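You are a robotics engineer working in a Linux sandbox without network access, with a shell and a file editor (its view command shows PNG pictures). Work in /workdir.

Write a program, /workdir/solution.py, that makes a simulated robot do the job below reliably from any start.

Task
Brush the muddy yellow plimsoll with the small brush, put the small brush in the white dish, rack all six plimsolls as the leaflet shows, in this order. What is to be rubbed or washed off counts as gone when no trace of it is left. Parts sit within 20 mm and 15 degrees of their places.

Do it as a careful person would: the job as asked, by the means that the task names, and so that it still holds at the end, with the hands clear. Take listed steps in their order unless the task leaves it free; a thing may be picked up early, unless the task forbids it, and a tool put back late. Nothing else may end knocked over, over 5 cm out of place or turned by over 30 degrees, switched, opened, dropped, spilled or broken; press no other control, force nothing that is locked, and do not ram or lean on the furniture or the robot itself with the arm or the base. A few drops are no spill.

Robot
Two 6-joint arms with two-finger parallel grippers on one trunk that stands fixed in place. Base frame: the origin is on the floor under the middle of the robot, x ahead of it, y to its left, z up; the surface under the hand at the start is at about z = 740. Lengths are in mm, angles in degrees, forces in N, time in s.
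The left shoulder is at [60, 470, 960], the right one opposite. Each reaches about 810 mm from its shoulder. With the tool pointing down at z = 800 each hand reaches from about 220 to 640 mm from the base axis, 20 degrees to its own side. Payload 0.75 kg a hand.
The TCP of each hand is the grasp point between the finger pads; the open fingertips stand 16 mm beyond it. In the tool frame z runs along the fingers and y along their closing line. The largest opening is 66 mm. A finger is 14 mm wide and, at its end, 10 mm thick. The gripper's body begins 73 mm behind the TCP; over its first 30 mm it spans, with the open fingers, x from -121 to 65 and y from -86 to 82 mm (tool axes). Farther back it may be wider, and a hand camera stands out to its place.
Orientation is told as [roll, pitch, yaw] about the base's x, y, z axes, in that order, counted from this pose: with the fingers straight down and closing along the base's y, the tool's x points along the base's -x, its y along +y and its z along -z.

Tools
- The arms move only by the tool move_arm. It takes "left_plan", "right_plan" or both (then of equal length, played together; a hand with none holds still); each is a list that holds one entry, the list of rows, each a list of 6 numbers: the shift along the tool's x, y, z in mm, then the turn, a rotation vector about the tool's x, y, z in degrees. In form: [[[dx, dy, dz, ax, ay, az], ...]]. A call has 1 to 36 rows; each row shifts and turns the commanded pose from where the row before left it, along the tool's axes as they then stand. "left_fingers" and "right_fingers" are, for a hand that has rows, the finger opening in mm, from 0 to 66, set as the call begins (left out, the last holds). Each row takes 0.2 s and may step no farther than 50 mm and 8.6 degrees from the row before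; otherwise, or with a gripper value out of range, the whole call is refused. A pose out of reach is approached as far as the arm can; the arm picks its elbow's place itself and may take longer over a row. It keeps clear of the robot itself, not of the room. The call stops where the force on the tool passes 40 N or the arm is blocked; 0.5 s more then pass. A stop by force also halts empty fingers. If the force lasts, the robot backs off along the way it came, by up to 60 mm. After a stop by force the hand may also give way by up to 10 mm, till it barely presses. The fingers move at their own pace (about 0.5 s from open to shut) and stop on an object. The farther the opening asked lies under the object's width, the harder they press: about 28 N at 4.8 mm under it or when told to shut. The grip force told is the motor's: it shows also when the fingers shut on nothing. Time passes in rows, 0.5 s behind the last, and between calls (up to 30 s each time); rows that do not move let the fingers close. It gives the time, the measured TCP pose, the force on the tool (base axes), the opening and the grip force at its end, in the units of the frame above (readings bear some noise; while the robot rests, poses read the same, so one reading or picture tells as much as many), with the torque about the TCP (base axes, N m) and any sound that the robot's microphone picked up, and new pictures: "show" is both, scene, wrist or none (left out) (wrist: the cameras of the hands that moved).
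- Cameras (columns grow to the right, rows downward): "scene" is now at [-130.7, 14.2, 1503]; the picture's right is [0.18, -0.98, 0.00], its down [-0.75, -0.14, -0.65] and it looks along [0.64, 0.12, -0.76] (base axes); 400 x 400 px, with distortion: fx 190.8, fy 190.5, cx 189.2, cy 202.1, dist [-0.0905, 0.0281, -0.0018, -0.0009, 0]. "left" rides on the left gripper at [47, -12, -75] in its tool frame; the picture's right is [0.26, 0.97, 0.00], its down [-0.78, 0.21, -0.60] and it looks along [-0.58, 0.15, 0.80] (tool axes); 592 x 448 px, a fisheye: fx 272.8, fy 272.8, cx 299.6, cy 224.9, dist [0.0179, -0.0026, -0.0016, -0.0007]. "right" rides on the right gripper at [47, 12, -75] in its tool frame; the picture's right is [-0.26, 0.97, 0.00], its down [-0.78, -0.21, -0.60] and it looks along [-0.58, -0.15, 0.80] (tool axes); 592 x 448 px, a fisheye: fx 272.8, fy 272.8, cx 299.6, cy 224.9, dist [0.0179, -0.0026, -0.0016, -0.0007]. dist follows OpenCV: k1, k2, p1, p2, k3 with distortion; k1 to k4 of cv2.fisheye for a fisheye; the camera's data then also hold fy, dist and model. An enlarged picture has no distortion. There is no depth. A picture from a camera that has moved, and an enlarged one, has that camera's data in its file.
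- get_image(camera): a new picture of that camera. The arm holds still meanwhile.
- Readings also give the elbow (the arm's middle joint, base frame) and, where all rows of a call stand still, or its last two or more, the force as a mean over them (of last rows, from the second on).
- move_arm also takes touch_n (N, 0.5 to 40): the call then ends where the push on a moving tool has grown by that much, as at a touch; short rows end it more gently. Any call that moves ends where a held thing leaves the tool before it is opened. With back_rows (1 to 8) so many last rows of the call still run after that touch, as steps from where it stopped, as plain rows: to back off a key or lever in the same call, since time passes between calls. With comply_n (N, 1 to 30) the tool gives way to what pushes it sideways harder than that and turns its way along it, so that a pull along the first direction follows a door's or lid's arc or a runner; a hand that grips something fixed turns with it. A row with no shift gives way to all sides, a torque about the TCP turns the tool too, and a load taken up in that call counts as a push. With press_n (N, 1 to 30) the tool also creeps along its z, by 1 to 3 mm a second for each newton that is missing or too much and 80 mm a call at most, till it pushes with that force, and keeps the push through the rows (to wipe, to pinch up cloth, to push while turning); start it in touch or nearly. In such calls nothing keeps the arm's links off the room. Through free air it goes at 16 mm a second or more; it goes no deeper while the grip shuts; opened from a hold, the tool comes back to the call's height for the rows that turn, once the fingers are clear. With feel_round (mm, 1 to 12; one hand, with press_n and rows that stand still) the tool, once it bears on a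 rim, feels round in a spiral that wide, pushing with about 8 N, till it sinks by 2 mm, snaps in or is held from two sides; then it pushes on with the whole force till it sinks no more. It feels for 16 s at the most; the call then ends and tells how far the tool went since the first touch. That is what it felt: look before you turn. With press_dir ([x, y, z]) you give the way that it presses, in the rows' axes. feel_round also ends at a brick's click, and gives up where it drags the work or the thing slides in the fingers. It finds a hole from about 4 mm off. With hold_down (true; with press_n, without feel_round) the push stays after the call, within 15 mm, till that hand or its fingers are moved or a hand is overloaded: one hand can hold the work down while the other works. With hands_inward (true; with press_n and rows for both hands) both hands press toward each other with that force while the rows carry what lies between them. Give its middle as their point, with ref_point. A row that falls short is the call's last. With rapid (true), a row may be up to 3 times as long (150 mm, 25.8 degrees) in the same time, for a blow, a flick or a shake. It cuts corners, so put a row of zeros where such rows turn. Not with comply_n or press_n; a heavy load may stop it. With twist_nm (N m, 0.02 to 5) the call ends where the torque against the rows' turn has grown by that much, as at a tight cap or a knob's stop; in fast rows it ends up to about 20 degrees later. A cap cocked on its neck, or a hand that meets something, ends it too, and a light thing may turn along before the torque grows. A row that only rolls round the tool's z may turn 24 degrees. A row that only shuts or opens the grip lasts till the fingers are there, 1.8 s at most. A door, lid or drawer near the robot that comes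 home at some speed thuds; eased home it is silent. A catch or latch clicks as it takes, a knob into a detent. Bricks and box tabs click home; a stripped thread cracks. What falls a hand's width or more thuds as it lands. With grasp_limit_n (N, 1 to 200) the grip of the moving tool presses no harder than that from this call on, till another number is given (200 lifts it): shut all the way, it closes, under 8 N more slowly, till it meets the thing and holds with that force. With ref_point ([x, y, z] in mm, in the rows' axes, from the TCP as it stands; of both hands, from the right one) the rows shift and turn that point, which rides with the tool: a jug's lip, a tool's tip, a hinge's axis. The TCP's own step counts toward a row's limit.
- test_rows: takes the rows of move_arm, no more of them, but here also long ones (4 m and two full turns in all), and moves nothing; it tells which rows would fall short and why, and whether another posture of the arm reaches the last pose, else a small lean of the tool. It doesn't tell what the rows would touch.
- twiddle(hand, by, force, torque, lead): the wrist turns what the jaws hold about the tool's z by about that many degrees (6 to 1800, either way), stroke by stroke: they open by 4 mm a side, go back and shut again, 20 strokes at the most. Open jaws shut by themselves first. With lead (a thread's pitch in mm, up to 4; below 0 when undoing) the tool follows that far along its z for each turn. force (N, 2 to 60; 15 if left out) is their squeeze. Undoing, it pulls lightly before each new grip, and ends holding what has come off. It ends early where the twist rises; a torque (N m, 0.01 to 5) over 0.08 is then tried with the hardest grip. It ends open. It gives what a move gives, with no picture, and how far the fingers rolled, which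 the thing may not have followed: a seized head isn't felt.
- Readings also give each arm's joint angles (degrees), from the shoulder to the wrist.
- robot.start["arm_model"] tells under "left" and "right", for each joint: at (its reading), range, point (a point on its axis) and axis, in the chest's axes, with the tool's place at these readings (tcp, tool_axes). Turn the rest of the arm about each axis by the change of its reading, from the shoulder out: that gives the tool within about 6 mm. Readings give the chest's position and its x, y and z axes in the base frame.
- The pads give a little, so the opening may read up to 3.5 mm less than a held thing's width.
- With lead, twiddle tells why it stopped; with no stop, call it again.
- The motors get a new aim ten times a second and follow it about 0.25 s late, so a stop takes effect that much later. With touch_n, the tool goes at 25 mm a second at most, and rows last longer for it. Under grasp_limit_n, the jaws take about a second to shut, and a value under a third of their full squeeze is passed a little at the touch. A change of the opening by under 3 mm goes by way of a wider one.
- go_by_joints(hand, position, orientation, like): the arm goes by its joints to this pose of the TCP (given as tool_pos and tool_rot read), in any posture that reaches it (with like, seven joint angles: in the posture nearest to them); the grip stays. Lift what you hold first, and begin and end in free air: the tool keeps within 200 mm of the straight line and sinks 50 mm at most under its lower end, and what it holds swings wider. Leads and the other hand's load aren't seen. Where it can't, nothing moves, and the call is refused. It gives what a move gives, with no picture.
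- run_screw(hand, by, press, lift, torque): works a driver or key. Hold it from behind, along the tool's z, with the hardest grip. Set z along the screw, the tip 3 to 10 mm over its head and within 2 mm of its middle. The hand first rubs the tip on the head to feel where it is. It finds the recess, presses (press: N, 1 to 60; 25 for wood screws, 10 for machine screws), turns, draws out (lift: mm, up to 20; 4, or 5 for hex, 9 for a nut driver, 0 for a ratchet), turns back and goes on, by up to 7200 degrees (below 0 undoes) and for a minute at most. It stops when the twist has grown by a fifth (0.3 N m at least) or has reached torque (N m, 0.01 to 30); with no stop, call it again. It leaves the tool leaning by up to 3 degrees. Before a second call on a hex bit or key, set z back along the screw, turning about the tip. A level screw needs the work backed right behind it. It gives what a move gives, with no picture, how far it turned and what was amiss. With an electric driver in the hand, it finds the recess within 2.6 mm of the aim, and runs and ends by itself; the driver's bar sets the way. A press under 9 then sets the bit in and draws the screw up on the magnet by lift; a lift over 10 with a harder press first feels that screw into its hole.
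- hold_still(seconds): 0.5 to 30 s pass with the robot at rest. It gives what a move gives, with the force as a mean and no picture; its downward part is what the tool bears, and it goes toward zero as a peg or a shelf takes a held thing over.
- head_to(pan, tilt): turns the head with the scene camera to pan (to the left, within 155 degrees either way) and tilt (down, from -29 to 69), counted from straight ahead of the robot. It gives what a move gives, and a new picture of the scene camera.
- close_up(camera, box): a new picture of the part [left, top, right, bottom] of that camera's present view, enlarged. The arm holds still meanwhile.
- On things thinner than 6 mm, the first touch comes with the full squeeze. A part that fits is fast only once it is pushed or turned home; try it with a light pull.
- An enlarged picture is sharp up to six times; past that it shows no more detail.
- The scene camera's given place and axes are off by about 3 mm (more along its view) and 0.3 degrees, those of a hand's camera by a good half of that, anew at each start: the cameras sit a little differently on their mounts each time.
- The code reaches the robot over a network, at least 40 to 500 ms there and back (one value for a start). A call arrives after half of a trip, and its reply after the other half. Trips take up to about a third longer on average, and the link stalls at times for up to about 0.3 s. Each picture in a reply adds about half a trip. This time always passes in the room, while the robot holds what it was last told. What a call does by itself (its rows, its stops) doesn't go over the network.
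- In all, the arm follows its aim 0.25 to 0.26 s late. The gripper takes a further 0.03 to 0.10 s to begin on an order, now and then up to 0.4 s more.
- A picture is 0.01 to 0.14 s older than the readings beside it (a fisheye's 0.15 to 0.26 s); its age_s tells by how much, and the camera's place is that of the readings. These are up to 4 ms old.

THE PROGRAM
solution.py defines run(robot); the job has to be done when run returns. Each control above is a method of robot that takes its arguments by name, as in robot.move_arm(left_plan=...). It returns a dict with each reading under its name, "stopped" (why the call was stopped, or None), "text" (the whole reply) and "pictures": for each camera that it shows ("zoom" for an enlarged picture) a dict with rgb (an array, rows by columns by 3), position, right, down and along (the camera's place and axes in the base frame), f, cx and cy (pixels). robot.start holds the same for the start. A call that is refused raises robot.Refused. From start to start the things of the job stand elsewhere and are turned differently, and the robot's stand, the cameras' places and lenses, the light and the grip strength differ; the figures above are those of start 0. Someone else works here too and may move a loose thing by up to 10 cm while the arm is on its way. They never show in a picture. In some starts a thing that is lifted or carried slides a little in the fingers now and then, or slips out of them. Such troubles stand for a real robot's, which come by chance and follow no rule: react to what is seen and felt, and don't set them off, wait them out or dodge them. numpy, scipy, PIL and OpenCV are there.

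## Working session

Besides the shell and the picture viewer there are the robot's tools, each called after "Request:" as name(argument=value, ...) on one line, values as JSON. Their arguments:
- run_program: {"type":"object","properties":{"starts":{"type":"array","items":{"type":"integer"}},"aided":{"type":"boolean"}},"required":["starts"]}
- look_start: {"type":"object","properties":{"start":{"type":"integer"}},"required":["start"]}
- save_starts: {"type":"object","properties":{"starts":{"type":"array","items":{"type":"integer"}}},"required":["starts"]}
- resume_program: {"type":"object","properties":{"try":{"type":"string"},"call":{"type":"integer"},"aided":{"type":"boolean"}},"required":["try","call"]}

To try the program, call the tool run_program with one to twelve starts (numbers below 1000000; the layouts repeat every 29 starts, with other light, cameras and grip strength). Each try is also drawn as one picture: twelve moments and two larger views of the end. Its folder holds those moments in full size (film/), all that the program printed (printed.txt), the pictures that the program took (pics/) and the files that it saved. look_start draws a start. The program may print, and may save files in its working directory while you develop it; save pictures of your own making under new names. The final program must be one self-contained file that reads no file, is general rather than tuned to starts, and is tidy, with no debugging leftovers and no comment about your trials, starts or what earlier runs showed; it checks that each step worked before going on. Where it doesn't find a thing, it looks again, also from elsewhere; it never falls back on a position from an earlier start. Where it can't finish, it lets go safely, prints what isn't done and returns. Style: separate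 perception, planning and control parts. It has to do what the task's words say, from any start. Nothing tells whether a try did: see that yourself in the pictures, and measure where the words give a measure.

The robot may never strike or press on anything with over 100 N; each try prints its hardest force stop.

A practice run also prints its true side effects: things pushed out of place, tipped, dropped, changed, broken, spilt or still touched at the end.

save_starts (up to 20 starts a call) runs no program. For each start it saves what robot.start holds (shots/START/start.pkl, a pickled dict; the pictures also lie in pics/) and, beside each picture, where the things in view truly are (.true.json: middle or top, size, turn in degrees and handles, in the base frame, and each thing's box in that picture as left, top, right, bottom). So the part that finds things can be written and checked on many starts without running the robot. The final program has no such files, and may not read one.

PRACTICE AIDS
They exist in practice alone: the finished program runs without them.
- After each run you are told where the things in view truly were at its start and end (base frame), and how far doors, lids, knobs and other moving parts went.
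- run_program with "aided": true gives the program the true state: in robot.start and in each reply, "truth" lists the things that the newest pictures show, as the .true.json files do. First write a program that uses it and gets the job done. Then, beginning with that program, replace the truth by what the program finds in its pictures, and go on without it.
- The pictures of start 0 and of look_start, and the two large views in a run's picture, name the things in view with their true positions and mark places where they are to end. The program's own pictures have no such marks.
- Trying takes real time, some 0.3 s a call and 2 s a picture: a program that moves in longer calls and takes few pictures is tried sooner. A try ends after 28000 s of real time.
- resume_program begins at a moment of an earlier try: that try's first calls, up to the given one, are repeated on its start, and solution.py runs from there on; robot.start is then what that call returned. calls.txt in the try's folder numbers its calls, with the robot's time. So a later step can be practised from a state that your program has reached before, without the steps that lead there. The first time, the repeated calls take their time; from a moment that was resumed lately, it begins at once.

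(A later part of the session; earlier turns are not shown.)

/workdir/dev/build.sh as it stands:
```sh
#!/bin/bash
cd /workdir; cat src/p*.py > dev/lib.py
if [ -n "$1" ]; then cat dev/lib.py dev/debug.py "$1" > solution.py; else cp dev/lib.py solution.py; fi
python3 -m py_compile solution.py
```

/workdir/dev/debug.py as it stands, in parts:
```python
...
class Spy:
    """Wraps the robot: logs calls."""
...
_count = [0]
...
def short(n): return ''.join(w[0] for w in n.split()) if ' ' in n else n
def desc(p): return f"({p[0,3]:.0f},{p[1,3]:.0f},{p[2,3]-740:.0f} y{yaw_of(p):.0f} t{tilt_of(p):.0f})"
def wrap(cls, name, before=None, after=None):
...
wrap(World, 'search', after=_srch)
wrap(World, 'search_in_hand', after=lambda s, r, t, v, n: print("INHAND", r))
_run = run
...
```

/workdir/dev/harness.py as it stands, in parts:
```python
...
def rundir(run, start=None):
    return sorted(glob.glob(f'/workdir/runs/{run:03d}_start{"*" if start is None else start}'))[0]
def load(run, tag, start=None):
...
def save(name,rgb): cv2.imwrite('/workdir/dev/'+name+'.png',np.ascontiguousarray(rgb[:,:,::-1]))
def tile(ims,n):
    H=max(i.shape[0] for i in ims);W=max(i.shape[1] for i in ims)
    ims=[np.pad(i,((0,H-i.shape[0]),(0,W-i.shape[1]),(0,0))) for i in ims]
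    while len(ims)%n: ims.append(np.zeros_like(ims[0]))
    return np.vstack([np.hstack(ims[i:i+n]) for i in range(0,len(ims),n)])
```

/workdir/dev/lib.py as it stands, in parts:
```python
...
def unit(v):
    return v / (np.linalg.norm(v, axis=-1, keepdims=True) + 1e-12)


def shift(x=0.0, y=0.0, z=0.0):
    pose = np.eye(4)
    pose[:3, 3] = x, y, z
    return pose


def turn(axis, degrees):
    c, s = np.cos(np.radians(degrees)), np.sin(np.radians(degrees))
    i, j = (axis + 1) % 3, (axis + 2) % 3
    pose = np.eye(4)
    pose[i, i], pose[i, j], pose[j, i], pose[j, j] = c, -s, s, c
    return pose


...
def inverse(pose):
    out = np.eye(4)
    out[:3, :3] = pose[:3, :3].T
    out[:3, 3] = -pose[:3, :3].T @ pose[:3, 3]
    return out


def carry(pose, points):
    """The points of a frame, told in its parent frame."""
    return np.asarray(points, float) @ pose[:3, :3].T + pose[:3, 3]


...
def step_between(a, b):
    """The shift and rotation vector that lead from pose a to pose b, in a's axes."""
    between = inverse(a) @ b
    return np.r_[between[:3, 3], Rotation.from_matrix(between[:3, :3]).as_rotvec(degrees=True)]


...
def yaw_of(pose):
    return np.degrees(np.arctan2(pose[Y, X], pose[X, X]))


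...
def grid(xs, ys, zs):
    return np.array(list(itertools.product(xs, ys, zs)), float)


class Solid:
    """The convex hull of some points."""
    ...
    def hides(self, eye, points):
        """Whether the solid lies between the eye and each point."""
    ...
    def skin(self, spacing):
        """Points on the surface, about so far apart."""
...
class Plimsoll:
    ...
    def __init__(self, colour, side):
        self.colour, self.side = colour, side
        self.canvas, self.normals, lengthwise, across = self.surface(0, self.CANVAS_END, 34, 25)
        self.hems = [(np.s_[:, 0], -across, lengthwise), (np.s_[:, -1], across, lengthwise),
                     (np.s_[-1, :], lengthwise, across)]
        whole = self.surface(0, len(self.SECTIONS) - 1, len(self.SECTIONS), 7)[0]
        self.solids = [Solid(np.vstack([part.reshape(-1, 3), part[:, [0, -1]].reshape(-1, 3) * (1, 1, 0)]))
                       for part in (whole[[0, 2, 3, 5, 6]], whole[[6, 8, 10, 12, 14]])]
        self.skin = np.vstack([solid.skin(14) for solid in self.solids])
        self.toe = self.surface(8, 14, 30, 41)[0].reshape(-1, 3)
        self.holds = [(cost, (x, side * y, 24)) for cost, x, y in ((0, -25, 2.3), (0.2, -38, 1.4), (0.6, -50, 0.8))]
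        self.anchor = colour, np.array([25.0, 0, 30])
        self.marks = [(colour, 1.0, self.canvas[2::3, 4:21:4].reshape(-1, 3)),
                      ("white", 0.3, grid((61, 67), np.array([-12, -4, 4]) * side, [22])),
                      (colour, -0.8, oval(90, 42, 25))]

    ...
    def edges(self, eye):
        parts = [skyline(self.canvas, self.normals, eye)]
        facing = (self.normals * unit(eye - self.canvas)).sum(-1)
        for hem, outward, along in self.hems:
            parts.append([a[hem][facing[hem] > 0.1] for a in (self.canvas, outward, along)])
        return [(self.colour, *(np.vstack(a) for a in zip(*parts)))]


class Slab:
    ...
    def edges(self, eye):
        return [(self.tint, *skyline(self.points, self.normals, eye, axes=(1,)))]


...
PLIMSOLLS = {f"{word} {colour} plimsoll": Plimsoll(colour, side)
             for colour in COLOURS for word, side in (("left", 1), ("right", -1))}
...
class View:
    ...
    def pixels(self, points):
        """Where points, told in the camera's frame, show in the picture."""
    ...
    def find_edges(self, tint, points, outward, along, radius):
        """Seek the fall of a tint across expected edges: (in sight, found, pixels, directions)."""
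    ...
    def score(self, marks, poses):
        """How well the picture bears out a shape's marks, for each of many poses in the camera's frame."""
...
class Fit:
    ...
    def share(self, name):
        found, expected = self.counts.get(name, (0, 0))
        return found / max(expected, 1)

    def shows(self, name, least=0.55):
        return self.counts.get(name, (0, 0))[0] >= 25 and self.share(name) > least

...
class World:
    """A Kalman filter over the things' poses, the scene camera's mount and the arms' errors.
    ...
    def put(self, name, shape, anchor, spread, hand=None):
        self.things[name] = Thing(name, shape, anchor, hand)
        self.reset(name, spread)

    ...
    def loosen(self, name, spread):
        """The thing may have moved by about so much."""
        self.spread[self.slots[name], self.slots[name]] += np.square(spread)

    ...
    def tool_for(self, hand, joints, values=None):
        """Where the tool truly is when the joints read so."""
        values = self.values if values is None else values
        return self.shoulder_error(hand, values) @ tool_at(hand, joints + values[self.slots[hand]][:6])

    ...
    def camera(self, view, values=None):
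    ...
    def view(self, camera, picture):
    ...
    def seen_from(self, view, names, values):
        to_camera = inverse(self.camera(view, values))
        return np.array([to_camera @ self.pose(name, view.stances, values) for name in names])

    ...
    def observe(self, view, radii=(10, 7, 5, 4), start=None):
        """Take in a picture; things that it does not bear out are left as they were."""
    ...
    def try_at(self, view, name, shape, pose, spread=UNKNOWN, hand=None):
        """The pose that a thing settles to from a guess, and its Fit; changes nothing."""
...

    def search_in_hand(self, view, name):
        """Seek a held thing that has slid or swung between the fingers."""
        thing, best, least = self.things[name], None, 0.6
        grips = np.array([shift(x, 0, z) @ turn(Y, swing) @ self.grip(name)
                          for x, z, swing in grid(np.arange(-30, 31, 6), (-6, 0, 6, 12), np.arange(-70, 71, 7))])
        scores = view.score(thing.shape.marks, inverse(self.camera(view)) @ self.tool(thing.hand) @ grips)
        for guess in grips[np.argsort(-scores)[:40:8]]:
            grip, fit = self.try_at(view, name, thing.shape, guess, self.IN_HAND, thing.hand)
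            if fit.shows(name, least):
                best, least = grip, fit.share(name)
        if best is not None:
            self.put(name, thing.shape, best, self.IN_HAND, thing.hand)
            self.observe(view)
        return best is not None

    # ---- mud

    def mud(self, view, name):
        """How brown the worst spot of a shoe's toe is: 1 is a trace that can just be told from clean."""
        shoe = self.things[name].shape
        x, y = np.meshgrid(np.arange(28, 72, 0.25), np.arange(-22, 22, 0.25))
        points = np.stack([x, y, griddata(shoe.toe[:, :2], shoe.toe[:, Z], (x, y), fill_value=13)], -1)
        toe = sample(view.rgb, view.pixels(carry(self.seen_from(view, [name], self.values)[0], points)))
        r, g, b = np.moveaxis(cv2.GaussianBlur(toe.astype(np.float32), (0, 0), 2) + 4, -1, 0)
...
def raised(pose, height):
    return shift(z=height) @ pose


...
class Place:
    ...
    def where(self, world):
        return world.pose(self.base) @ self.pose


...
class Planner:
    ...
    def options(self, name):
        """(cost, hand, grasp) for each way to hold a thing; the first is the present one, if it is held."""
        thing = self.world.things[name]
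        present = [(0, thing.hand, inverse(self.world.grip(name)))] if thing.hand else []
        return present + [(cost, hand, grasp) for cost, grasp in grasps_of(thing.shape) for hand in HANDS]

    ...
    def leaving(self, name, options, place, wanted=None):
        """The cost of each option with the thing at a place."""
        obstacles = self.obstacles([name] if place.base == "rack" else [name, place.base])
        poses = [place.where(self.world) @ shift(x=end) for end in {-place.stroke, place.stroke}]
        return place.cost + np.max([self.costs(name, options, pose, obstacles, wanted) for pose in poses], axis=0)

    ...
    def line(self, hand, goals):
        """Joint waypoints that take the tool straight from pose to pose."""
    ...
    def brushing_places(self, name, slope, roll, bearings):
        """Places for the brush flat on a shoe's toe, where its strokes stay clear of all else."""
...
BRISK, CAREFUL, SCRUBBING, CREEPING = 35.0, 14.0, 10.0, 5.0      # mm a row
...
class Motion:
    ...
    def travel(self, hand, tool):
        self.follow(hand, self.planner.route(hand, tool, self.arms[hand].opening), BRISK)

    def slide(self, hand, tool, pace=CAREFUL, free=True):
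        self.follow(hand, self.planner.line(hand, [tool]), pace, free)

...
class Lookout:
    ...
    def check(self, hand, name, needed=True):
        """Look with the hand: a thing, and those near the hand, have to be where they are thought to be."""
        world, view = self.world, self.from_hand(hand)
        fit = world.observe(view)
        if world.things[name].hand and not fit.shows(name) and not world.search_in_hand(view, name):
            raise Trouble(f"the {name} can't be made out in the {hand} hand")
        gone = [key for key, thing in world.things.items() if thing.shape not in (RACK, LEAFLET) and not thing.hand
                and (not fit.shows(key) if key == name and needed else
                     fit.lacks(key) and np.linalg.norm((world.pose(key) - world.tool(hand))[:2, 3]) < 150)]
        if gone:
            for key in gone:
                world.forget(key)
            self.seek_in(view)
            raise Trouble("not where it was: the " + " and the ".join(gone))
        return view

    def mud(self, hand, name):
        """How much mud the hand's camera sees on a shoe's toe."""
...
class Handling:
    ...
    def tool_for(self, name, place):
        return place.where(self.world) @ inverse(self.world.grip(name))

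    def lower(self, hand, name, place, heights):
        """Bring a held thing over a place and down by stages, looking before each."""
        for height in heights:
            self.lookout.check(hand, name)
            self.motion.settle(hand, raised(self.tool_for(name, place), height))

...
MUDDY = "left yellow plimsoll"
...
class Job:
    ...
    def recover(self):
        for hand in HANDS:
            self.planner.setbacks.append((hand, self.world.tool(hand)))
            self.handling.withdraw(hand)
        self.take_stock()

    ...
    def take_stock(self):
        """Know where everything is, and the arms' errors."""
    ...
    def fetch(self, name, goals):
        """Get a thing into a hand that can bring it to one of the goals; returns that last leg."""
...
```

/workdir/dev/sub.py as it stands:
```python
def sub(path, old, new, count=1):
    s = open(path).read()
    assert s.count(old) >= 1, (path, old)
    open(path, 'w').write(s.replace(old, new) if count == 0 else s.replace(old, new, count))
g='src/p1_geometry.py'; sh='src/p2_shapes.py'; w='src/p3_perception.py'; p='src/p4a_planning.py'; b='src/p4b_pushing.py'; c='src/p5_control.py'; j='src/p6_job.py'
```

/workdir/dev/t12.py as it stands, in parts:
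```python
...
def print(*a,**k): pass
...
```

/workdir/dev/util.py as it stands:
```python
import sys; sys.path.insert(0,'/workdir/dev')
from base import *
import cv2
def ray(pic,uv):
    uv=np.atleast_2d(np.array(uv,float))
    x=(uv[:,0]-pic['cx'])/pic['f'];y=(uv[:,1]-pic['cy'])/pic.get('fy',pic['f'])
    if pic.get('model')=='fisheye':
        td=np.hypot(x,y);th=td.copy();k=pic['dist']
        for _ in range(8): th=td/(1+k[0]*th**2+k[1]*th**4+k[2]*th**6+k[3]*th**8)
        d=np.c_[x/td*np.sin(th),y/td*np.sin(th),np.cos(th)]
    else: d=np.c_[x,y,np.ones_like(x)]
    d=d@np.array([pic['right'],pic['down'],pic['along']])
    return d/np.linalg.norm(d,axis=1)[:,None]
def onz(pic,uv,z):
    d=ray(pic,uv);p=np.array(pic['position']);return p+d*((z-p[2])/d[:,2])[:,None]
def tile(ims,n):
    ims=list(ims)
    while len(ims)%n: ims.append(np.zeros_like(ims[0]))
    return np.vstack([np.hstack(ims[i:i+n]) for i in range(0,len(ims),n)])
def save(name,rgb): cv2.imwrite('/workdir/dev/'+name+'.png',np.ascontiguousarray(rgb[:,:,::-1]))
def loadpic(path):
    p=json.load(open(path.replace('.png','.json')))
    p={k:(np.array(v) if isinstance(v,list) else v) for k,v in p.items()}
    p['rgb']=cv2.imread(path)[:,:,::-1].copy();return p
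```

```bash
cd /workdir; cat dev/sheet.py; python3 - <<'EOF'
import cv2,numpy as np
ims=[cv2.imread(f) for f in ('dev/toe_ref.png','runs/021_start27/toe.png','runs/021_start6/toe.png')]
print([i.shape for i in ims])
ims=[cv2.resize(i,None,fx=400/i.shape[0],fy=400/i.shape[0]) for i in ims]
cv2.imwrite('dev/m2.png',np.hstack(ims))
EOF
grep -nE "obs (11[0-9]|12[0-9]|13[0-9]) " runs/021_start27/printed.txt | grep grip | cut -c1-200 | head -20; grep -nE "obs .*grip" runs/021_start27/printed.txt | sed -E 's/.*obs ([0-9]+) ([a-z]+) (.*)grip.*/\1 \2 \3/' | cut -c1-150 | head -70
```

```text
import sys; sys.path.insert(0,'/workdir/dev')
from util import *
import glob
run=glob.glob(f'/workdir/runs/{int(sys.argv[1]):03d}_*')[int(os.environ.get('K',0))] if sys.argv[1].isdigit() else sys.argv[1]
ims=[]
for a in sys.argv[2:]:
    f=f'{run}/obs{int(a):03d}.jpg' if a.isdigit() else sorted(glob.glob(f'{run}/{a}*'))[-1]
    im=cv2.imread(f)[:,:,::-1];k=min(592/im.shape[1],448/im.shape[0]);im=cv2.resize(im,None,fx=k,fy=k)
    c=np.zeros((448,592,3),np.uint8);c[:im.shape[0],:im.shape[1]]=im;cv2.putText(c,a,(3,14),0,.5,(255,255,0));ims.append(c)
save('m',tile(ims,min(3,len(ims))))
[(464, 2320, 3), (464, 928, 3), (464, 464, 3)]
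530:  obs 110 scene rack:102/105 rrp:33/33 lyp:91/91 ryp:99/101 lbp:45/51 grip [0. 0. 0. 0. 0. 0.]
531:  obs 111 scene rack:83/84 lyp:27/27 ryp:99/101 lbp:52/52 grip [0. 0. 0. 0. 0. 0.]
532:  obs 112 scene  grip [0. 0. 0. 0. 0. 0.]
533:  obs 113 scene rack:75/86 rrp:80/98 lyp:91/91 ryp:55/57 lrp:91/97 grip [0. 0. 0. 0. 0. 0.]
539:  obs 114 right rack:22/28 leaflet:0/12 dish:66/66 lyp:16/20 ryp:31/44 lbp:45/56 rbp:34/79 brush:60/60 grip [0. 0. 0. 0. 0. 0.]
542:  obs 115 scene  grip [0. 0. 0. 0. 0. 0.]
543:  obs 116 scene rack:79/86 rrp:80/98 lyp:91/91 ryp:55/57 lrp:91/97 grip [0. 0. 0. 0. 0. 0.]
544:  obs 117 scene rack:97/105 rrp:80/98 lyp:91/91 ryp:98/101 lbp:23/23 lrp:41/41 grip [0. 0. 0. 0. 0. 0.]
545:  obs 118 scene rack:103/106 rrp:33/33 lyp:91/91 ryp:99/101 lbp:53/54 grip [0. 0. 0. 0. 0. 0.]
546:  obs 119 scene rack:87/88 lyp:27/27 ryp:99/101 lbp:54/54 grip [0. 0. 0. 0. 0. 0.]
547:  obs 120 scene  grip [0. 0. 0. 0. 0. 0.]
548:  obs 121 scene rack:75/86 rrp:80/98 lyp:91/91 ryp:56/57 lrp:91/97 grip [0. 0. 0. 0. 0. 0.]
554:  obs 122 right rack:20/28 leaflet:0/12 dish:65/65 lyp:14/18 ryp:37/46 lbp:41/56 rbp:31/85 brush:57/60 grip [0. 0. 0. 0. 0. 0.]
557:  obs 123 scene  grip [0. 0. 0. 0. 0. 0.]
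558:  obs 124 scene rack:78/86 rrp:80/98 lyp:91/91 ryp:55/58 lrp:91/97 grip [0. 0. 0. 0. 0. 0.]
559:  obs 125 scene rack:98/106 rrp:80/98 lyp:91/91 ryp:98/102 lbp:21/21 lrp:41/41 grip [0. 0. 0. 0. 0. 0.]
560:  obs 126 scene rack:104/107 rrp:33/33 lyp:91/91 ryp:99/102 lbp:51/51 grip [0. 0. 0. 0. 0. 0.]
561:  obs 127 scene rack:88/89 lyp:26/26 ryp:99/102 lbp:51/51 grip [0. 0. 0. 0. 0. 0.]
562:  obs 128 scene  grip [0. 0. 0. 0. 0. 0.]
563:  obs 129 scene rack:75/86 rrp:80/98 lyp:91/91 ryp:55/58 lrp:91/97 grip [0. 0. 0. 0. 0. 0.]
16 right rack:30/31 dish:45/54 brush:30/30 
17 right rack:56/80 rrp:12/26 lyp:73/82 rbp:8/18 brush:30/30 
18 right rack:40/62 rrp:49/57 lyp:58/67 rbp:6/14 brush:30/30 
19 right rack:45/76 rrp:54/62 lyp:57/65 rbp:5/15 brush:29/30 
20 right rack:34/56 rrp:55/63 lyp:62/69 rbp:8/18 brush:29/30 
21 right rack:124/135 leaflet:0/14 lyp:91/101 ryp:14/14 brush:28/30 
22 right lyp:46/52 
23 right rack:62/89 lyp:75/86 rbp:17/36 brush:28/30 
24 right rack:34/68 lrp:0/24 rrp:21/39 lyp:58/66 rbp:23/38 brush:29/30 
25 right rack:40/83 lrp:0/18 rrp:23/42 lyp:58/65 rbp:22/39 brush:27/30 
26 right rack:93/102 lyp:95/103 rbp:42/55 brush:30/30 
27 right lyp:47/53 
28 right rack:20/28 dish:25/32 brush:30/30 
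29 right dish:17/17 lrp:5/12 brush:31/31 
33 right rack:26/26 dish:30/30 lrp:12/18 lbp:24/24 brush:34/35 
34 right dish:32/32 brush:34/35 
35 right dish:36/36 brush:35/35 
39 left rack:11/15 rrp:40/46 ryp:15/15 rbp:30/30 
40 left rack:90/93 rrp:40/45 rbp:29/37 
41 left rack:63/64 leaflet:1/13 rrp:38/44 ryp:19/26 rbp:15/16 
45 right lrp:51/71 lbp:25/29 
46 right dish:11/11 lrp:58/76 lbp:33/33 brush:29/32 
47 right dish:32/32 lrp:58/76 lbp:20/20 brush:32/32 
60 left rack:13/15 dish:33/34 lbp:91/99 brush:40/40 lrp:65/76 
61 left rack:21/25 rrp:42/46 rbp:51/58 lrp:58/80 
62 left rrp:30/36 rbp:44/50 lrp:62/78 
66 left rack:13/14 lyp:77/77 lbp:33/36 
67 left rack:21/24 rrp:34/39 lyp:68/75 ryp:15/22 rbp:39/49 lrp:34/34 
68 left rack:15/15 rrp:31/35 lyp:69/75 ryp:26/33 rbp:7/17 lrp:32/32 
72 left rack:13/39 leaflet:0/14 lyp:15/20 ryp:48/61 lbp:21/21 
73 left rack:29/32 rrp:26/39 lyp:25/26 ryp:45/63 lrp:26/41 
74 left rack:18/19 rrp:17/27 lyp:30/30 ryp:44/63 
78 left lbp:58/91 
79 left rack:23/26 dish:12/12 rrp:19/26 lyp:46/47 ryp:44/45 lbp:46/93 
80 scene dish:94/94 brush:60/60 
81 scene rack:77/84 rrp:46/48 lyp:91/91 ryp:51/53 lrp:21/22 
82 scene rack:95/103 rrp:47/48 lyp:91/91 ryp:73/76 
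83 scene rack:110/113 rrp:15/15 lyp:91/91 ryp:73/76 lbp:17/17 
84 scene rack:15/16 lrp:17/17 
85 scene dish:94/94 brush:60/60 
86 scene rack:77/84 rrp:45/48 lyp:91/91 ryp:50/53 lrp:22/22 
87 left rack:23/27 rrp:18/25 lyp:36/36 ryp:42/43 lbp:52/94 
88 left rack:30/42 lyp:15/16 ryp:21/35 lbp:56/95 
92 left rbp:68/79 
93 left rack:23/40 rbp:66/81 
94 left rack:16/34 rbp:67/80 
98 right rbp:34/78 brush:18/22 
99 scene dish:58/58 brush:46/46 
100 scene rack:79/86 rrp:81/98 lyp:91/91 ryp:50/52 lrp:91/97 
101 scene rack:79/85 rrp:80/98 lyp:91/91 ryp:98/101 lbp:25/25 lrp:41/41 
102 scene rack:70/72 rrp:33/33 lyp:91/91 ryp:99/101 lbp:78/78 
103 scene rack:44/45 lyp:27/27 ryp:99/101 lbp:78/78 
104 scene dish:58/58 brush:46/46 
105 scene rack:79/86 rrp:81/98 lyp:91/91 ryp:50/52 lrp:91/97 
106 right rack:19/27 leaflet:0/12 dish:67/67 lyp:13/16 ryp:27/38 lbp:49/58 rbp:34/79 brush:59/60 
107 scene  
108 scene rack:77/86 rrp:80/98 lyp:91/91 ryp:55/57 lrp:91/97 
109 scene rack:96/104 rrp:80/98 lyp:91/91 ryp:98/101 lbp:21/22 lrp:41/41 
110 scene rack:102/105 rrp:33/33 lyp:91/91 ryp:99/101 lbp:45/51 
111 scene rack:83/84 lyp:27/27 ryp:99/101 lbp:52/52 
112 scene  
113 scene rack:75/86 rrp:80/98 lyp:91/91 ryp:55/57 lrp:91/97 
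114 right rack:22/28 leaflet:0/12 dish:66/66 lyp:16/20 ryp:31/44 lbp:45/56 rbp:34/79 brush:60/60 
115 scene  
116 scene rack:79/86 rrp:80/98 lyp:91/91 ryp:55/57 lrp:91/97 
117 scene rack:97/105 rrp:80/98 lyp:91/91 ryp:98/101 lbp:23/23 lrp:41/41 
118 scene rack:103/106 rrp:33/33 lyp:91/91 ryp:99/101 lbp:53/54 
119 scene rack:87/88 lyp:27/27 ryp:99/101 lbp:54/54 
120 scene  
121 scene rack:75/86 rrp:80/98 lyp:91/91 ryp:56/57 lrp:91/97 
```

View /workdir/dev/m2.png

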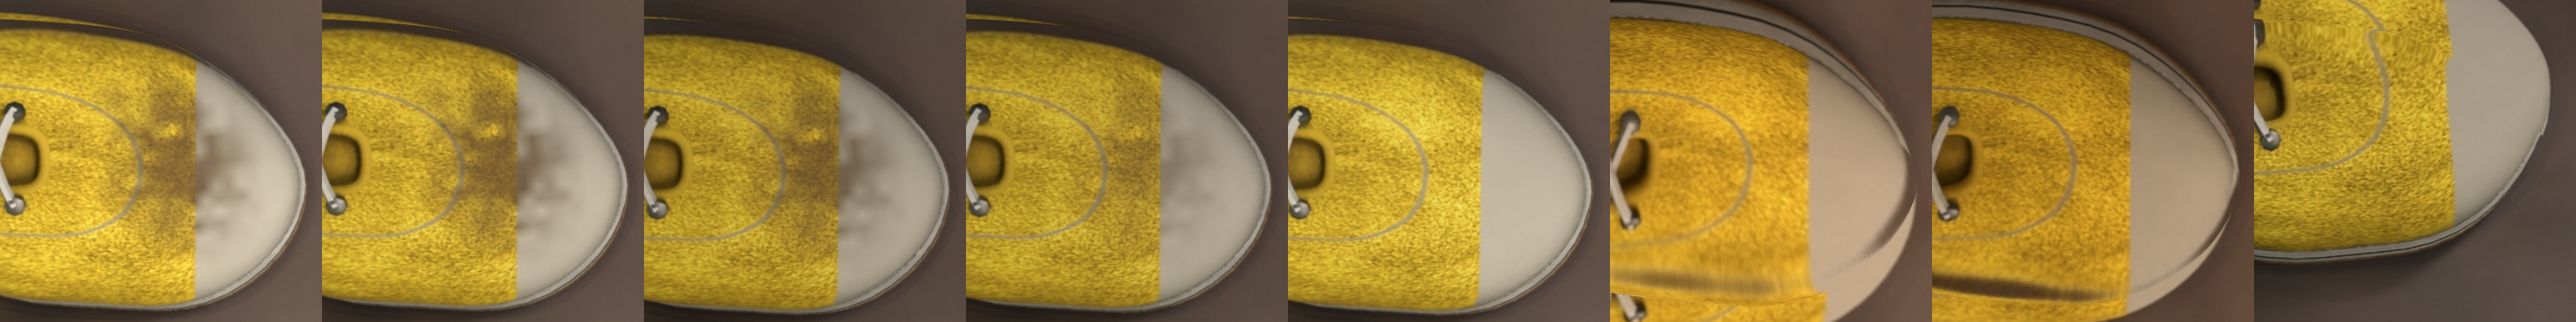

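```bash
cd /workdir; python3 dev/sheet.py runs/021_start27 79 98 114 93 97 77
```

```text
(no output)
```

View /workdir/dev/m.png

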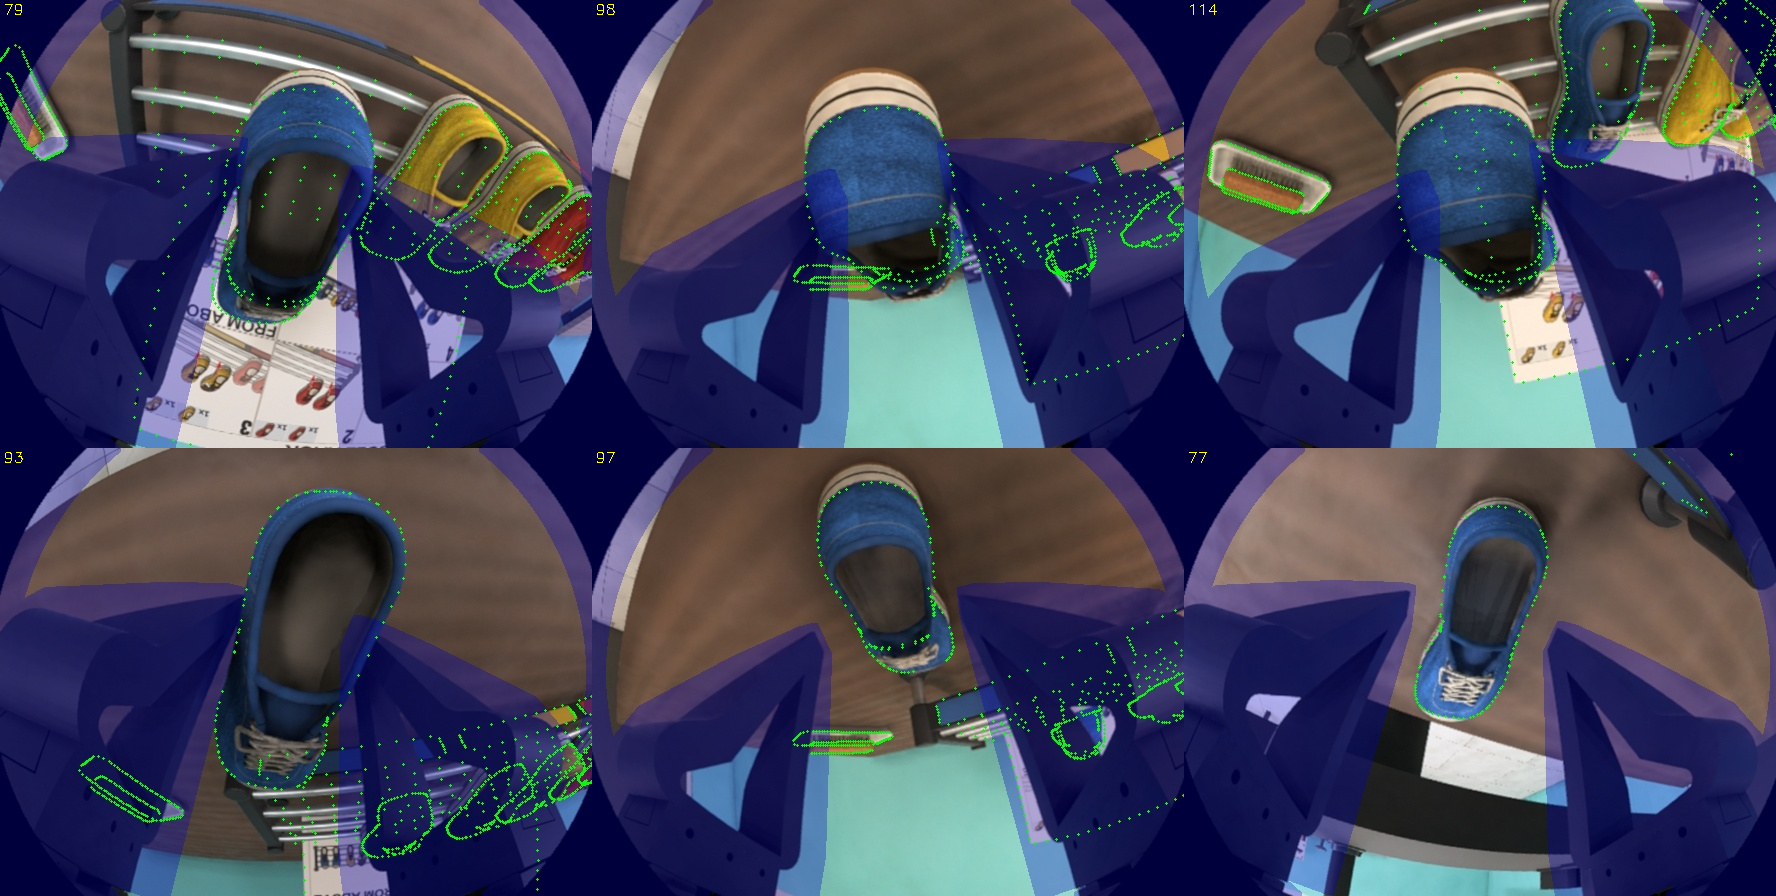

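```bash
cd /workdir; cat > dev/t15.py <<'EOF'
exec(open('/workdir/dev/harness.py').read())
# shares of shoes in stored views
import collections
res=collections.defaultdict(list)
for run,start in ((21,27),(18,0)):
    for f in sorted(glob.glob(rundir(run,start)+'/obs*.pkl'))[15:110:2]:
        w,v=load(run,f[-10:-4],start)
        fit=w.fit(v,list(w.things),(4,))
        for n,(a,b) in fit.counts.items():
            if n in PLIMSOLLS and b>30:
                res['held' if w.things[n].hand else 'scene' if v.camera=='scene' else 'hand'].append((a/b,b))
for k,r in res.items():
    r=np.array(r);print(k,len(r),(100*np.percentile(r[:,0],(0,5,25,50,75))).round(),np.percentile(r[:,1],(0,25,50,100)))
EOF
OMP_NUM_THREADS=1 python3 dev/t15.py
python3 - <<'EOF'
exec(open('dev/sub.py').read())
sub(sh, '''        return [(self.colour, *(np.vstack(a) for a in zip(*parts)))]
''', '''        points, outward, along = (np.vstack(a) for a in zip(*parts))
        heel, front = self.solids
        hidden = (heel.hides(eye, points) & (points[:, X] > 0)) | (front.hides(eye, points) & (points[:, X] < -24))
        laces = (abs(points[:, Y]) < 11) & (points[:, Z] > 30) & (abs(points[:, X] + 20) < 42)
        return [(self.colour, *(a[~hidden & ~laces] for a in (points, outward, along)))]
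''')
EOF
./dev/build.sh dev/e0.py; OMP_NUM_THREADS=1 python3 dev/t15.py
```

```text
hand 102 [46. 71. 82. 88. 97.] [ 31.   38.2  51.  114. ]
held 23 [30. 41. 64. 79. 88.] [45.  60.5 76.  95. ]
scene 53 [82. 86. 90. 97. 99.] [ 31.  57.  90. 107.]
hand 99 [62. 76. 84. 91. 97.] [ 31.  38.  49. 114.]
held 23 [30. 55. 66. 82. 90.] [45. 52. 62. 83.]
scene 53 [84. 86. 90. 97. 99.] [ 31.  57.  90. 107.]
```

```bash
cd /workdir; cat > dev/t16.py <<'EOF'
exec(open('/workdir/dev/harness.py').read())
def show(w,v,n,scale=1):
    im=cv2.resize(v.rgb,None,fx=scale,fy=scale)
    local=w.seen_from(v,[n],w.values)[0]
    for tint,p,o,a in w.things[n].shape.edges(inverse(local)[:3,3]):
        ins,found,px,nr=v.find_edges(tint,carry(local,p),o@local[:3,:3].T,a@local[:3,:3].T,4)
        at=v.pixels(carry(local,p))
        for q,i,f in zip(at,ins,found):
            if i: cv2.circle(im,tuple(np.round(q*scale).astype(int)),2,(0,255,0) if f else (255,0,0),-1)
    return im
if __name__=='__main__':
  ims=[]
  for run,start in ((21,27),(18,0)):
    for f in sorted(glob.glob(rundir(run,start)+'/obs*.pkl'))[15:110:2]:
        w,v=load(run,f[-10:-4],start)
        for n,t in w.things.items():
            if t.hand and n in PLIMSOLLS and v.camera==t.hand:
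                fit=w.fit(v,[n],(4,))
                if fit.share(n)<0.68:
                    im=show(w,v,n)[:,120:500];cv2.putText(im,f'{run} {f[-7:-4]} {fit.counts[n]}',(3,14),0,.5,(255,255,0));ims.append(im)
  save('m',tile(ims[:10],5))
EOF
OMP_NUM_THREADS=1 python3 dev/t16.py
```

```text
(no output)
```

View /workdir/dev/m.png

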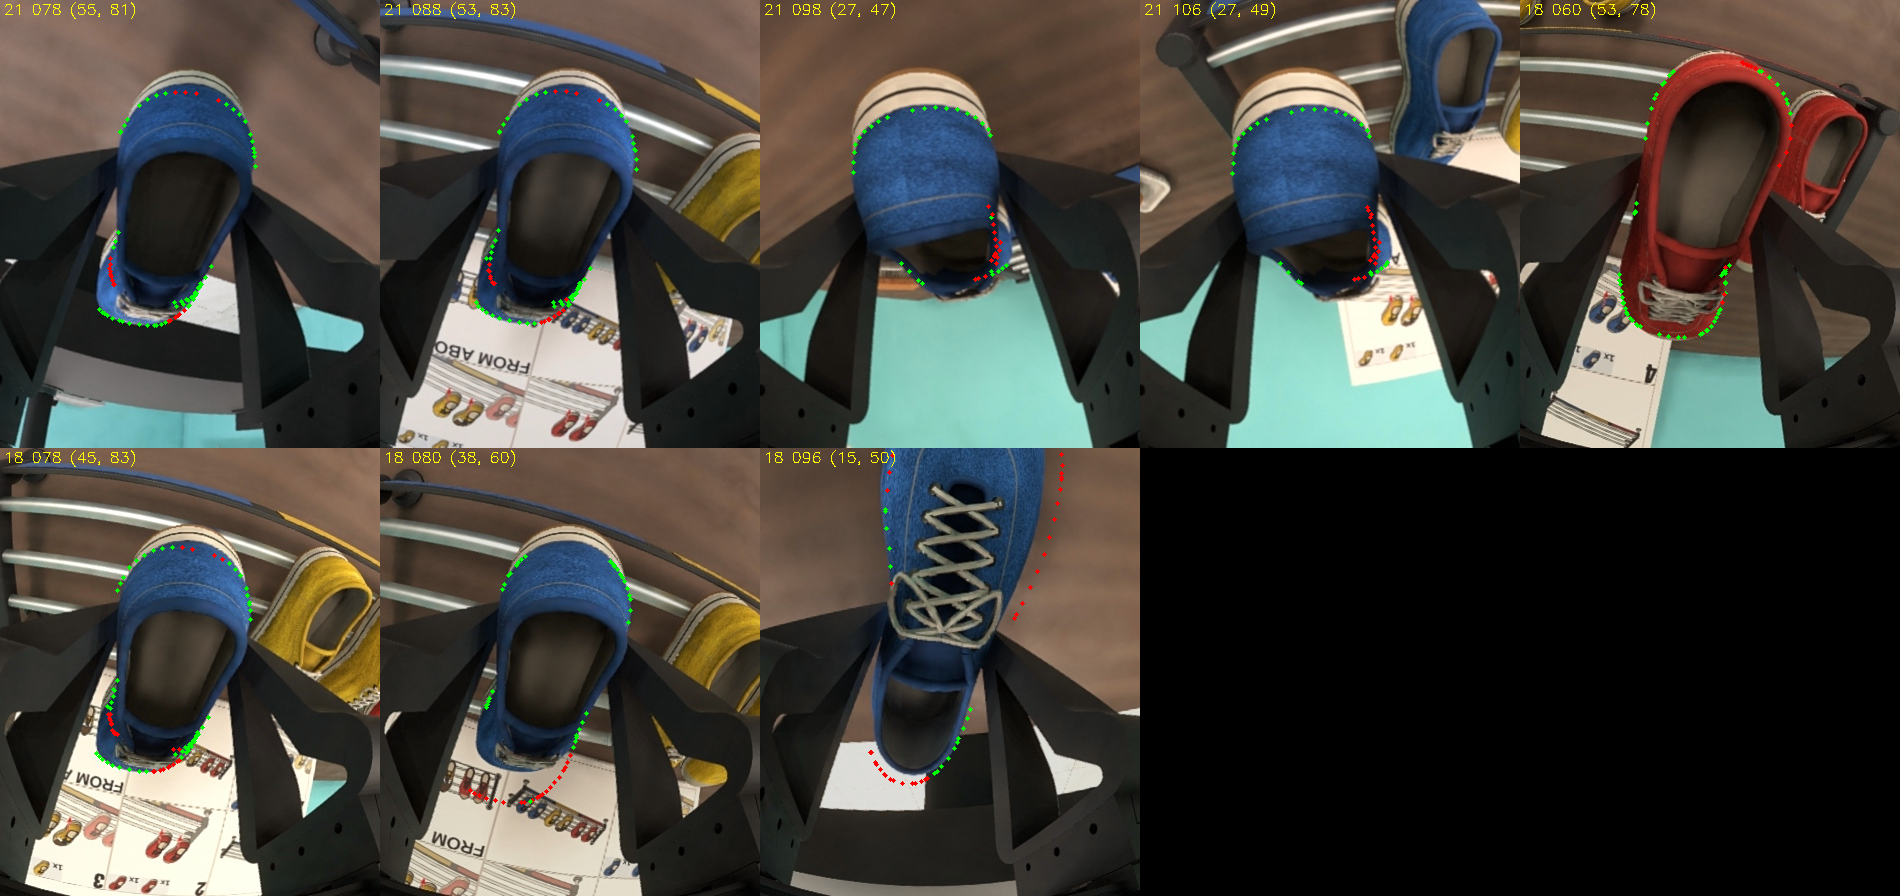

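```bash
cd /workdir; python3 - <<'EOF'
exec(open('dev/sub.py').read())
sub(sh, '''        heel, front = self.solids
        hidden = (heel.hides(eye, points) & (points[:, X] > 0)) | (front.hides(eye, points) & (points[:, X] < -24))
        laces = (abs(points[:, Y]) < 11) & (points[:, Z] > 30) & (abs(points[:, X] + 20) < 42)
        return [(self.colour, *(a[~hidden & ~laces] for a in (points, outward, along)))]
''', '''        past = eye + 5 * (points + 2 * unit(outward) - eye)
        inner = np.any([part.hides(eye, past) for part in self.uppers], axis=0)
        laces = (abs(points[:, Y]) < 11) & (points[:, Z] > 30) & (abs(points[:, X] + 20) < 42)
        return [(self.colour, *(a[~inner & ~laces] for a in (points, outward, along)))]
''')
sub(sh, '''        self.skin = np.vstack([solid.skin(14) for solid in self.solids])
        self.toe''', '''        self.uppers = [Solid(whole[rows].reshape(-1, 3)) for rows in ([0, 2, 3, 5, 6], [6, 7], [7, 8, 10, 11])]
        self.skin = np.vstack([solid.skin(14) for solid in self.solids])
        self.toe''')
EOF
./dev/build.sh dev/e0.py; export OMP_NUM_THREADS=1; python3 dev/t15.py; sed -i 's/<0.68/<0.78/' dev/t16.py; python3 dev/t16.py
```

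```text
hand 96 [62. 75. 85. 91. 97.] [ 31.  38.  50. 107.]
held 23 [30. 64. 74. 82. 91.] [35. 52. 62. 82.]
scene 53 [82. 86. 89. 97. 99.] [ 31.  55.  88. 100.]
```

View /workdir/dev/m.png

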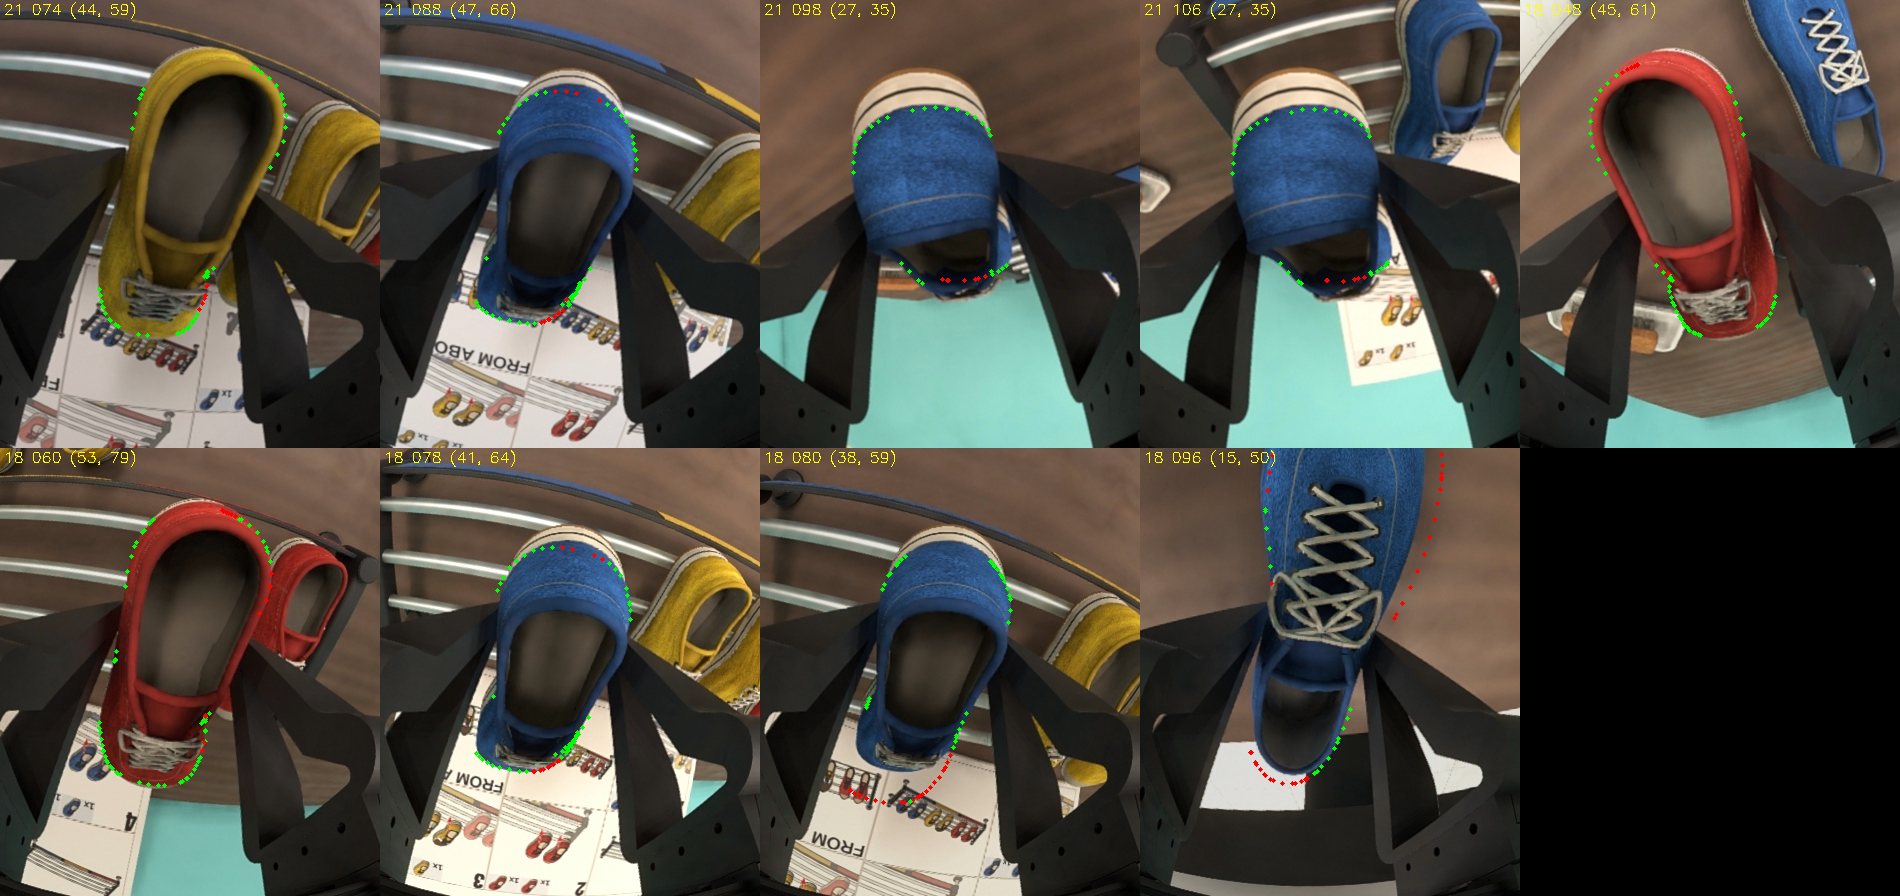

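```bash
cd /workdir; python3 - <<'EOF'
exec(open('dev/sub.py').read())
s=open(w).read()
a=s.index('    def search_in_hand'); e=s.index('    # ---- mud')
s=s[:a]+'''    def search_near(self, view, name, least):
        """Seek a thing that has slid or swung between the fingers, or has been shoved along the table."""
        thing, grip, best = self.things[name], self.grip(name), None
        if thing.hand:
            moves = grid(np.arange(-30, 31, 6), (-6, 0, 6, 12), np.arange(-84, 85, 7))
            poses = np.array([shift(x, 0, z) @ turn(Y, swing) @ grip for x, z, swing in moves])
            parent, spread = self.tool(thing.hand), self.IN_HAND
        else:
            moves = grid(np.arange(-42, 43, 6), np.arange(-42, 43, 6), np.arange(-40, 41, 8))
            poses = np.array([shift(x, y) @ grip @ turn(Z, yaw) for x, y, yaw in moves])
            parent, spread = np.eye(4), self.FOUND
        scores = view.score(thing.shape.marks, inverse(self.camera(view)) @ parent @ poses)
        for _ in range(6):
            k = np.argmax(scores)
            scores[np.linalg.norm(moves - moves[k], axis=1) < 13] = -np.inf
            pose, fit = self.try_at(view, name, thing.shape, poses[k], spread, thing.hand)
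            if fit.shows(name, least):
                best, least = pose, fit.share(name)
        if best is not None:
            self.put(name, thing.shape, best, spread, thing.hand)
        return best is not None

    def follow(self, view, name):
        """Take in a picture, and seek a thing round about if it fits poorly where it was thought to be."""
        fit = self.observe(view)
        if fit.share(name) < 0.74 and self.search_near(view, name, max(fit.share(name) + 0.13, 0.62)):
            fit = self.observe(view)
        return fit

'''+s[e:]
open(w,'w').write(s)
sub(w, "return self.counts.get(name, (0, 0))[0] >= 25 and", "return self.counts.get(name, (0, 0))[0] >= 22 and")
sub(c, '''        fit = world.observe(view)
        if world.things[name].hand and not fit.shows(name) and not world.search_in_hand(view, name):
''', '''        fit = world.follow(view, name)
        if world.things[name].hand and fit.share(name) < 0.4:
''')
sub('dev/debug.py', "wrap(World, 'search_in_hand', after=lambda s, r, t, v, n: print(\"INHAND\", r))",
 "wrap(World, 'search_near', after=lambda s, r, t, v, n, l: print(f\"NEAR obs{_count[0]} {short(n)} least {l:.2f} {r} {desc(s.pose(n))} [{t:.1f}s]\"))")
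EOF
cat > dev/e7.py <<'EOF'

import os
def run(robot):
    start = int(os.getcwd().rsplit('start', 1)[1])
    robot = Spy(robot)
    job = Job(robot)
    w, pl, mo, lo, ha = job.world, job.planner, job.motion, job.lookout, job.handling
    job.take_stock()
    def truth():
        t = robot.truth.get('left yellow plimsoll'); return t['centre'][:2], t['yaw'], t['tilt']
    leg = job.fetch('brush', lambda: pl.brushing_places(MUDDY, 8, 0, (-90, 90)))
    hand = leg.hand
    b0 = round(yaw_of(leg.place.pose) / 90) * 90
    def touch(slope, roll, bearing, depth, n, stroke=13, look=True):
        places = pl.brushing_places(MUDDY, slope, roll, [bearing])
        if not places or not np.isfinite(pl.leaving('brush', pl.options('brush')[:1], places[0])[0]):
            print('EXP', slope, roll, bearing, 'infeasible'); return
        place = places[0]
        mo.travel(hand, raised(ha.tool_for('brush', place), 45))
        lo.check(hand, MUDDY)
        t0, g0, p0 = truth(), w.grip('brush'), w.pose(MUDDY)
        ha.lower(hand, 'brush', place, [12])
        tool, along = raised(ha.tool_for('brush', place), -depth), place.where(w)[:3, X] * stroke
        mo.slide(hand, tool, CREEPING, free=False)
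        f1, m1 = w.stances[hand].force, (w.tool(hand) - tool)[2, 3]
        mo.follow(hand, pl.line(hand, [shift(*along * s) @ tool for s in (1, -1) * n + (0,)]), SCRUBBING, free=False)
        f2, m2 = w.stances[hand].force, (w.tool(hand) - tool)[2, 3]
        mo.slide(hand, raised(tool, depth + 55))
        w.loosen(MUDDY, World.NUDGED)
        lo.check(hand, MUDDY); lo.check(hand, 'brush')
        print(f'EXP slope {slope} roll {roll} bearing {bearing} depth {depth} n {n}: Fz {f1[2]} {f2[2]} short {m1:.1f} {m2:.1f} truth', t0, '->', truth(), 'est move', step_between(p0, w.pose(MUDDY))[[0, 1, 5]], 'grip', step_between(g0, w.grip('brush')))
        if look: lo.mud(hand, MUDDY)
    plans = {
      14: [(0, 0, b0, 6, 2), (0, 0, b0, 6, 2), (5, 0, b0, 6, 2), (5, 0, b0, 6, 2), (10, 0, b0, 6, 2), (10, 0, b0, 6, 2), (15, 0, b0, 6, 2)],
      43: [(10, 0, b0, 3, 2), (10, 0, b0, 3, 2), (10, 0, b0, 6, 2), (10, 0, b0, 6, 2), (10, 0, b0, 9, 2), (10, 0, b0, 12, 3), (15, 0, b0, 12, 3)],
      72: [(5, 0, b0, 10, 2), (5, 0, b0, 10, 2), (5, 0, b0, 10, 2), (5, 0, b0 + 45, 8, 3), (5, 0, b0 - 45, 8, 3), (10, 0, b0 + 45, 8, 3), (10, 0, b0 - 45, 8, 3)],
      101: [(15, 0, b0, 4, 2), (15, 0, b0, 4, 2), (15, 0, b0, 6, 2), (8, 0, b0 + 90, 6, 3), (8, 0, b0 - 90, 6, 3), (22, 0, b0, 7, 3), (15, 9, b0, 7, 3), (15, -9, b0, 7, 3)]}
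    mo.travel(hand, raised(ha.tool_for('brush', leg.place), 60))
    lo.mud(hand, MUDDY)
    for p in plans[start]:
        try: touch(*p)
        except Trouble as e:
            print('trouble', e); job.recover()
EOF
./dev/build.sh dev/e7.py
```

```text
(no output)
```

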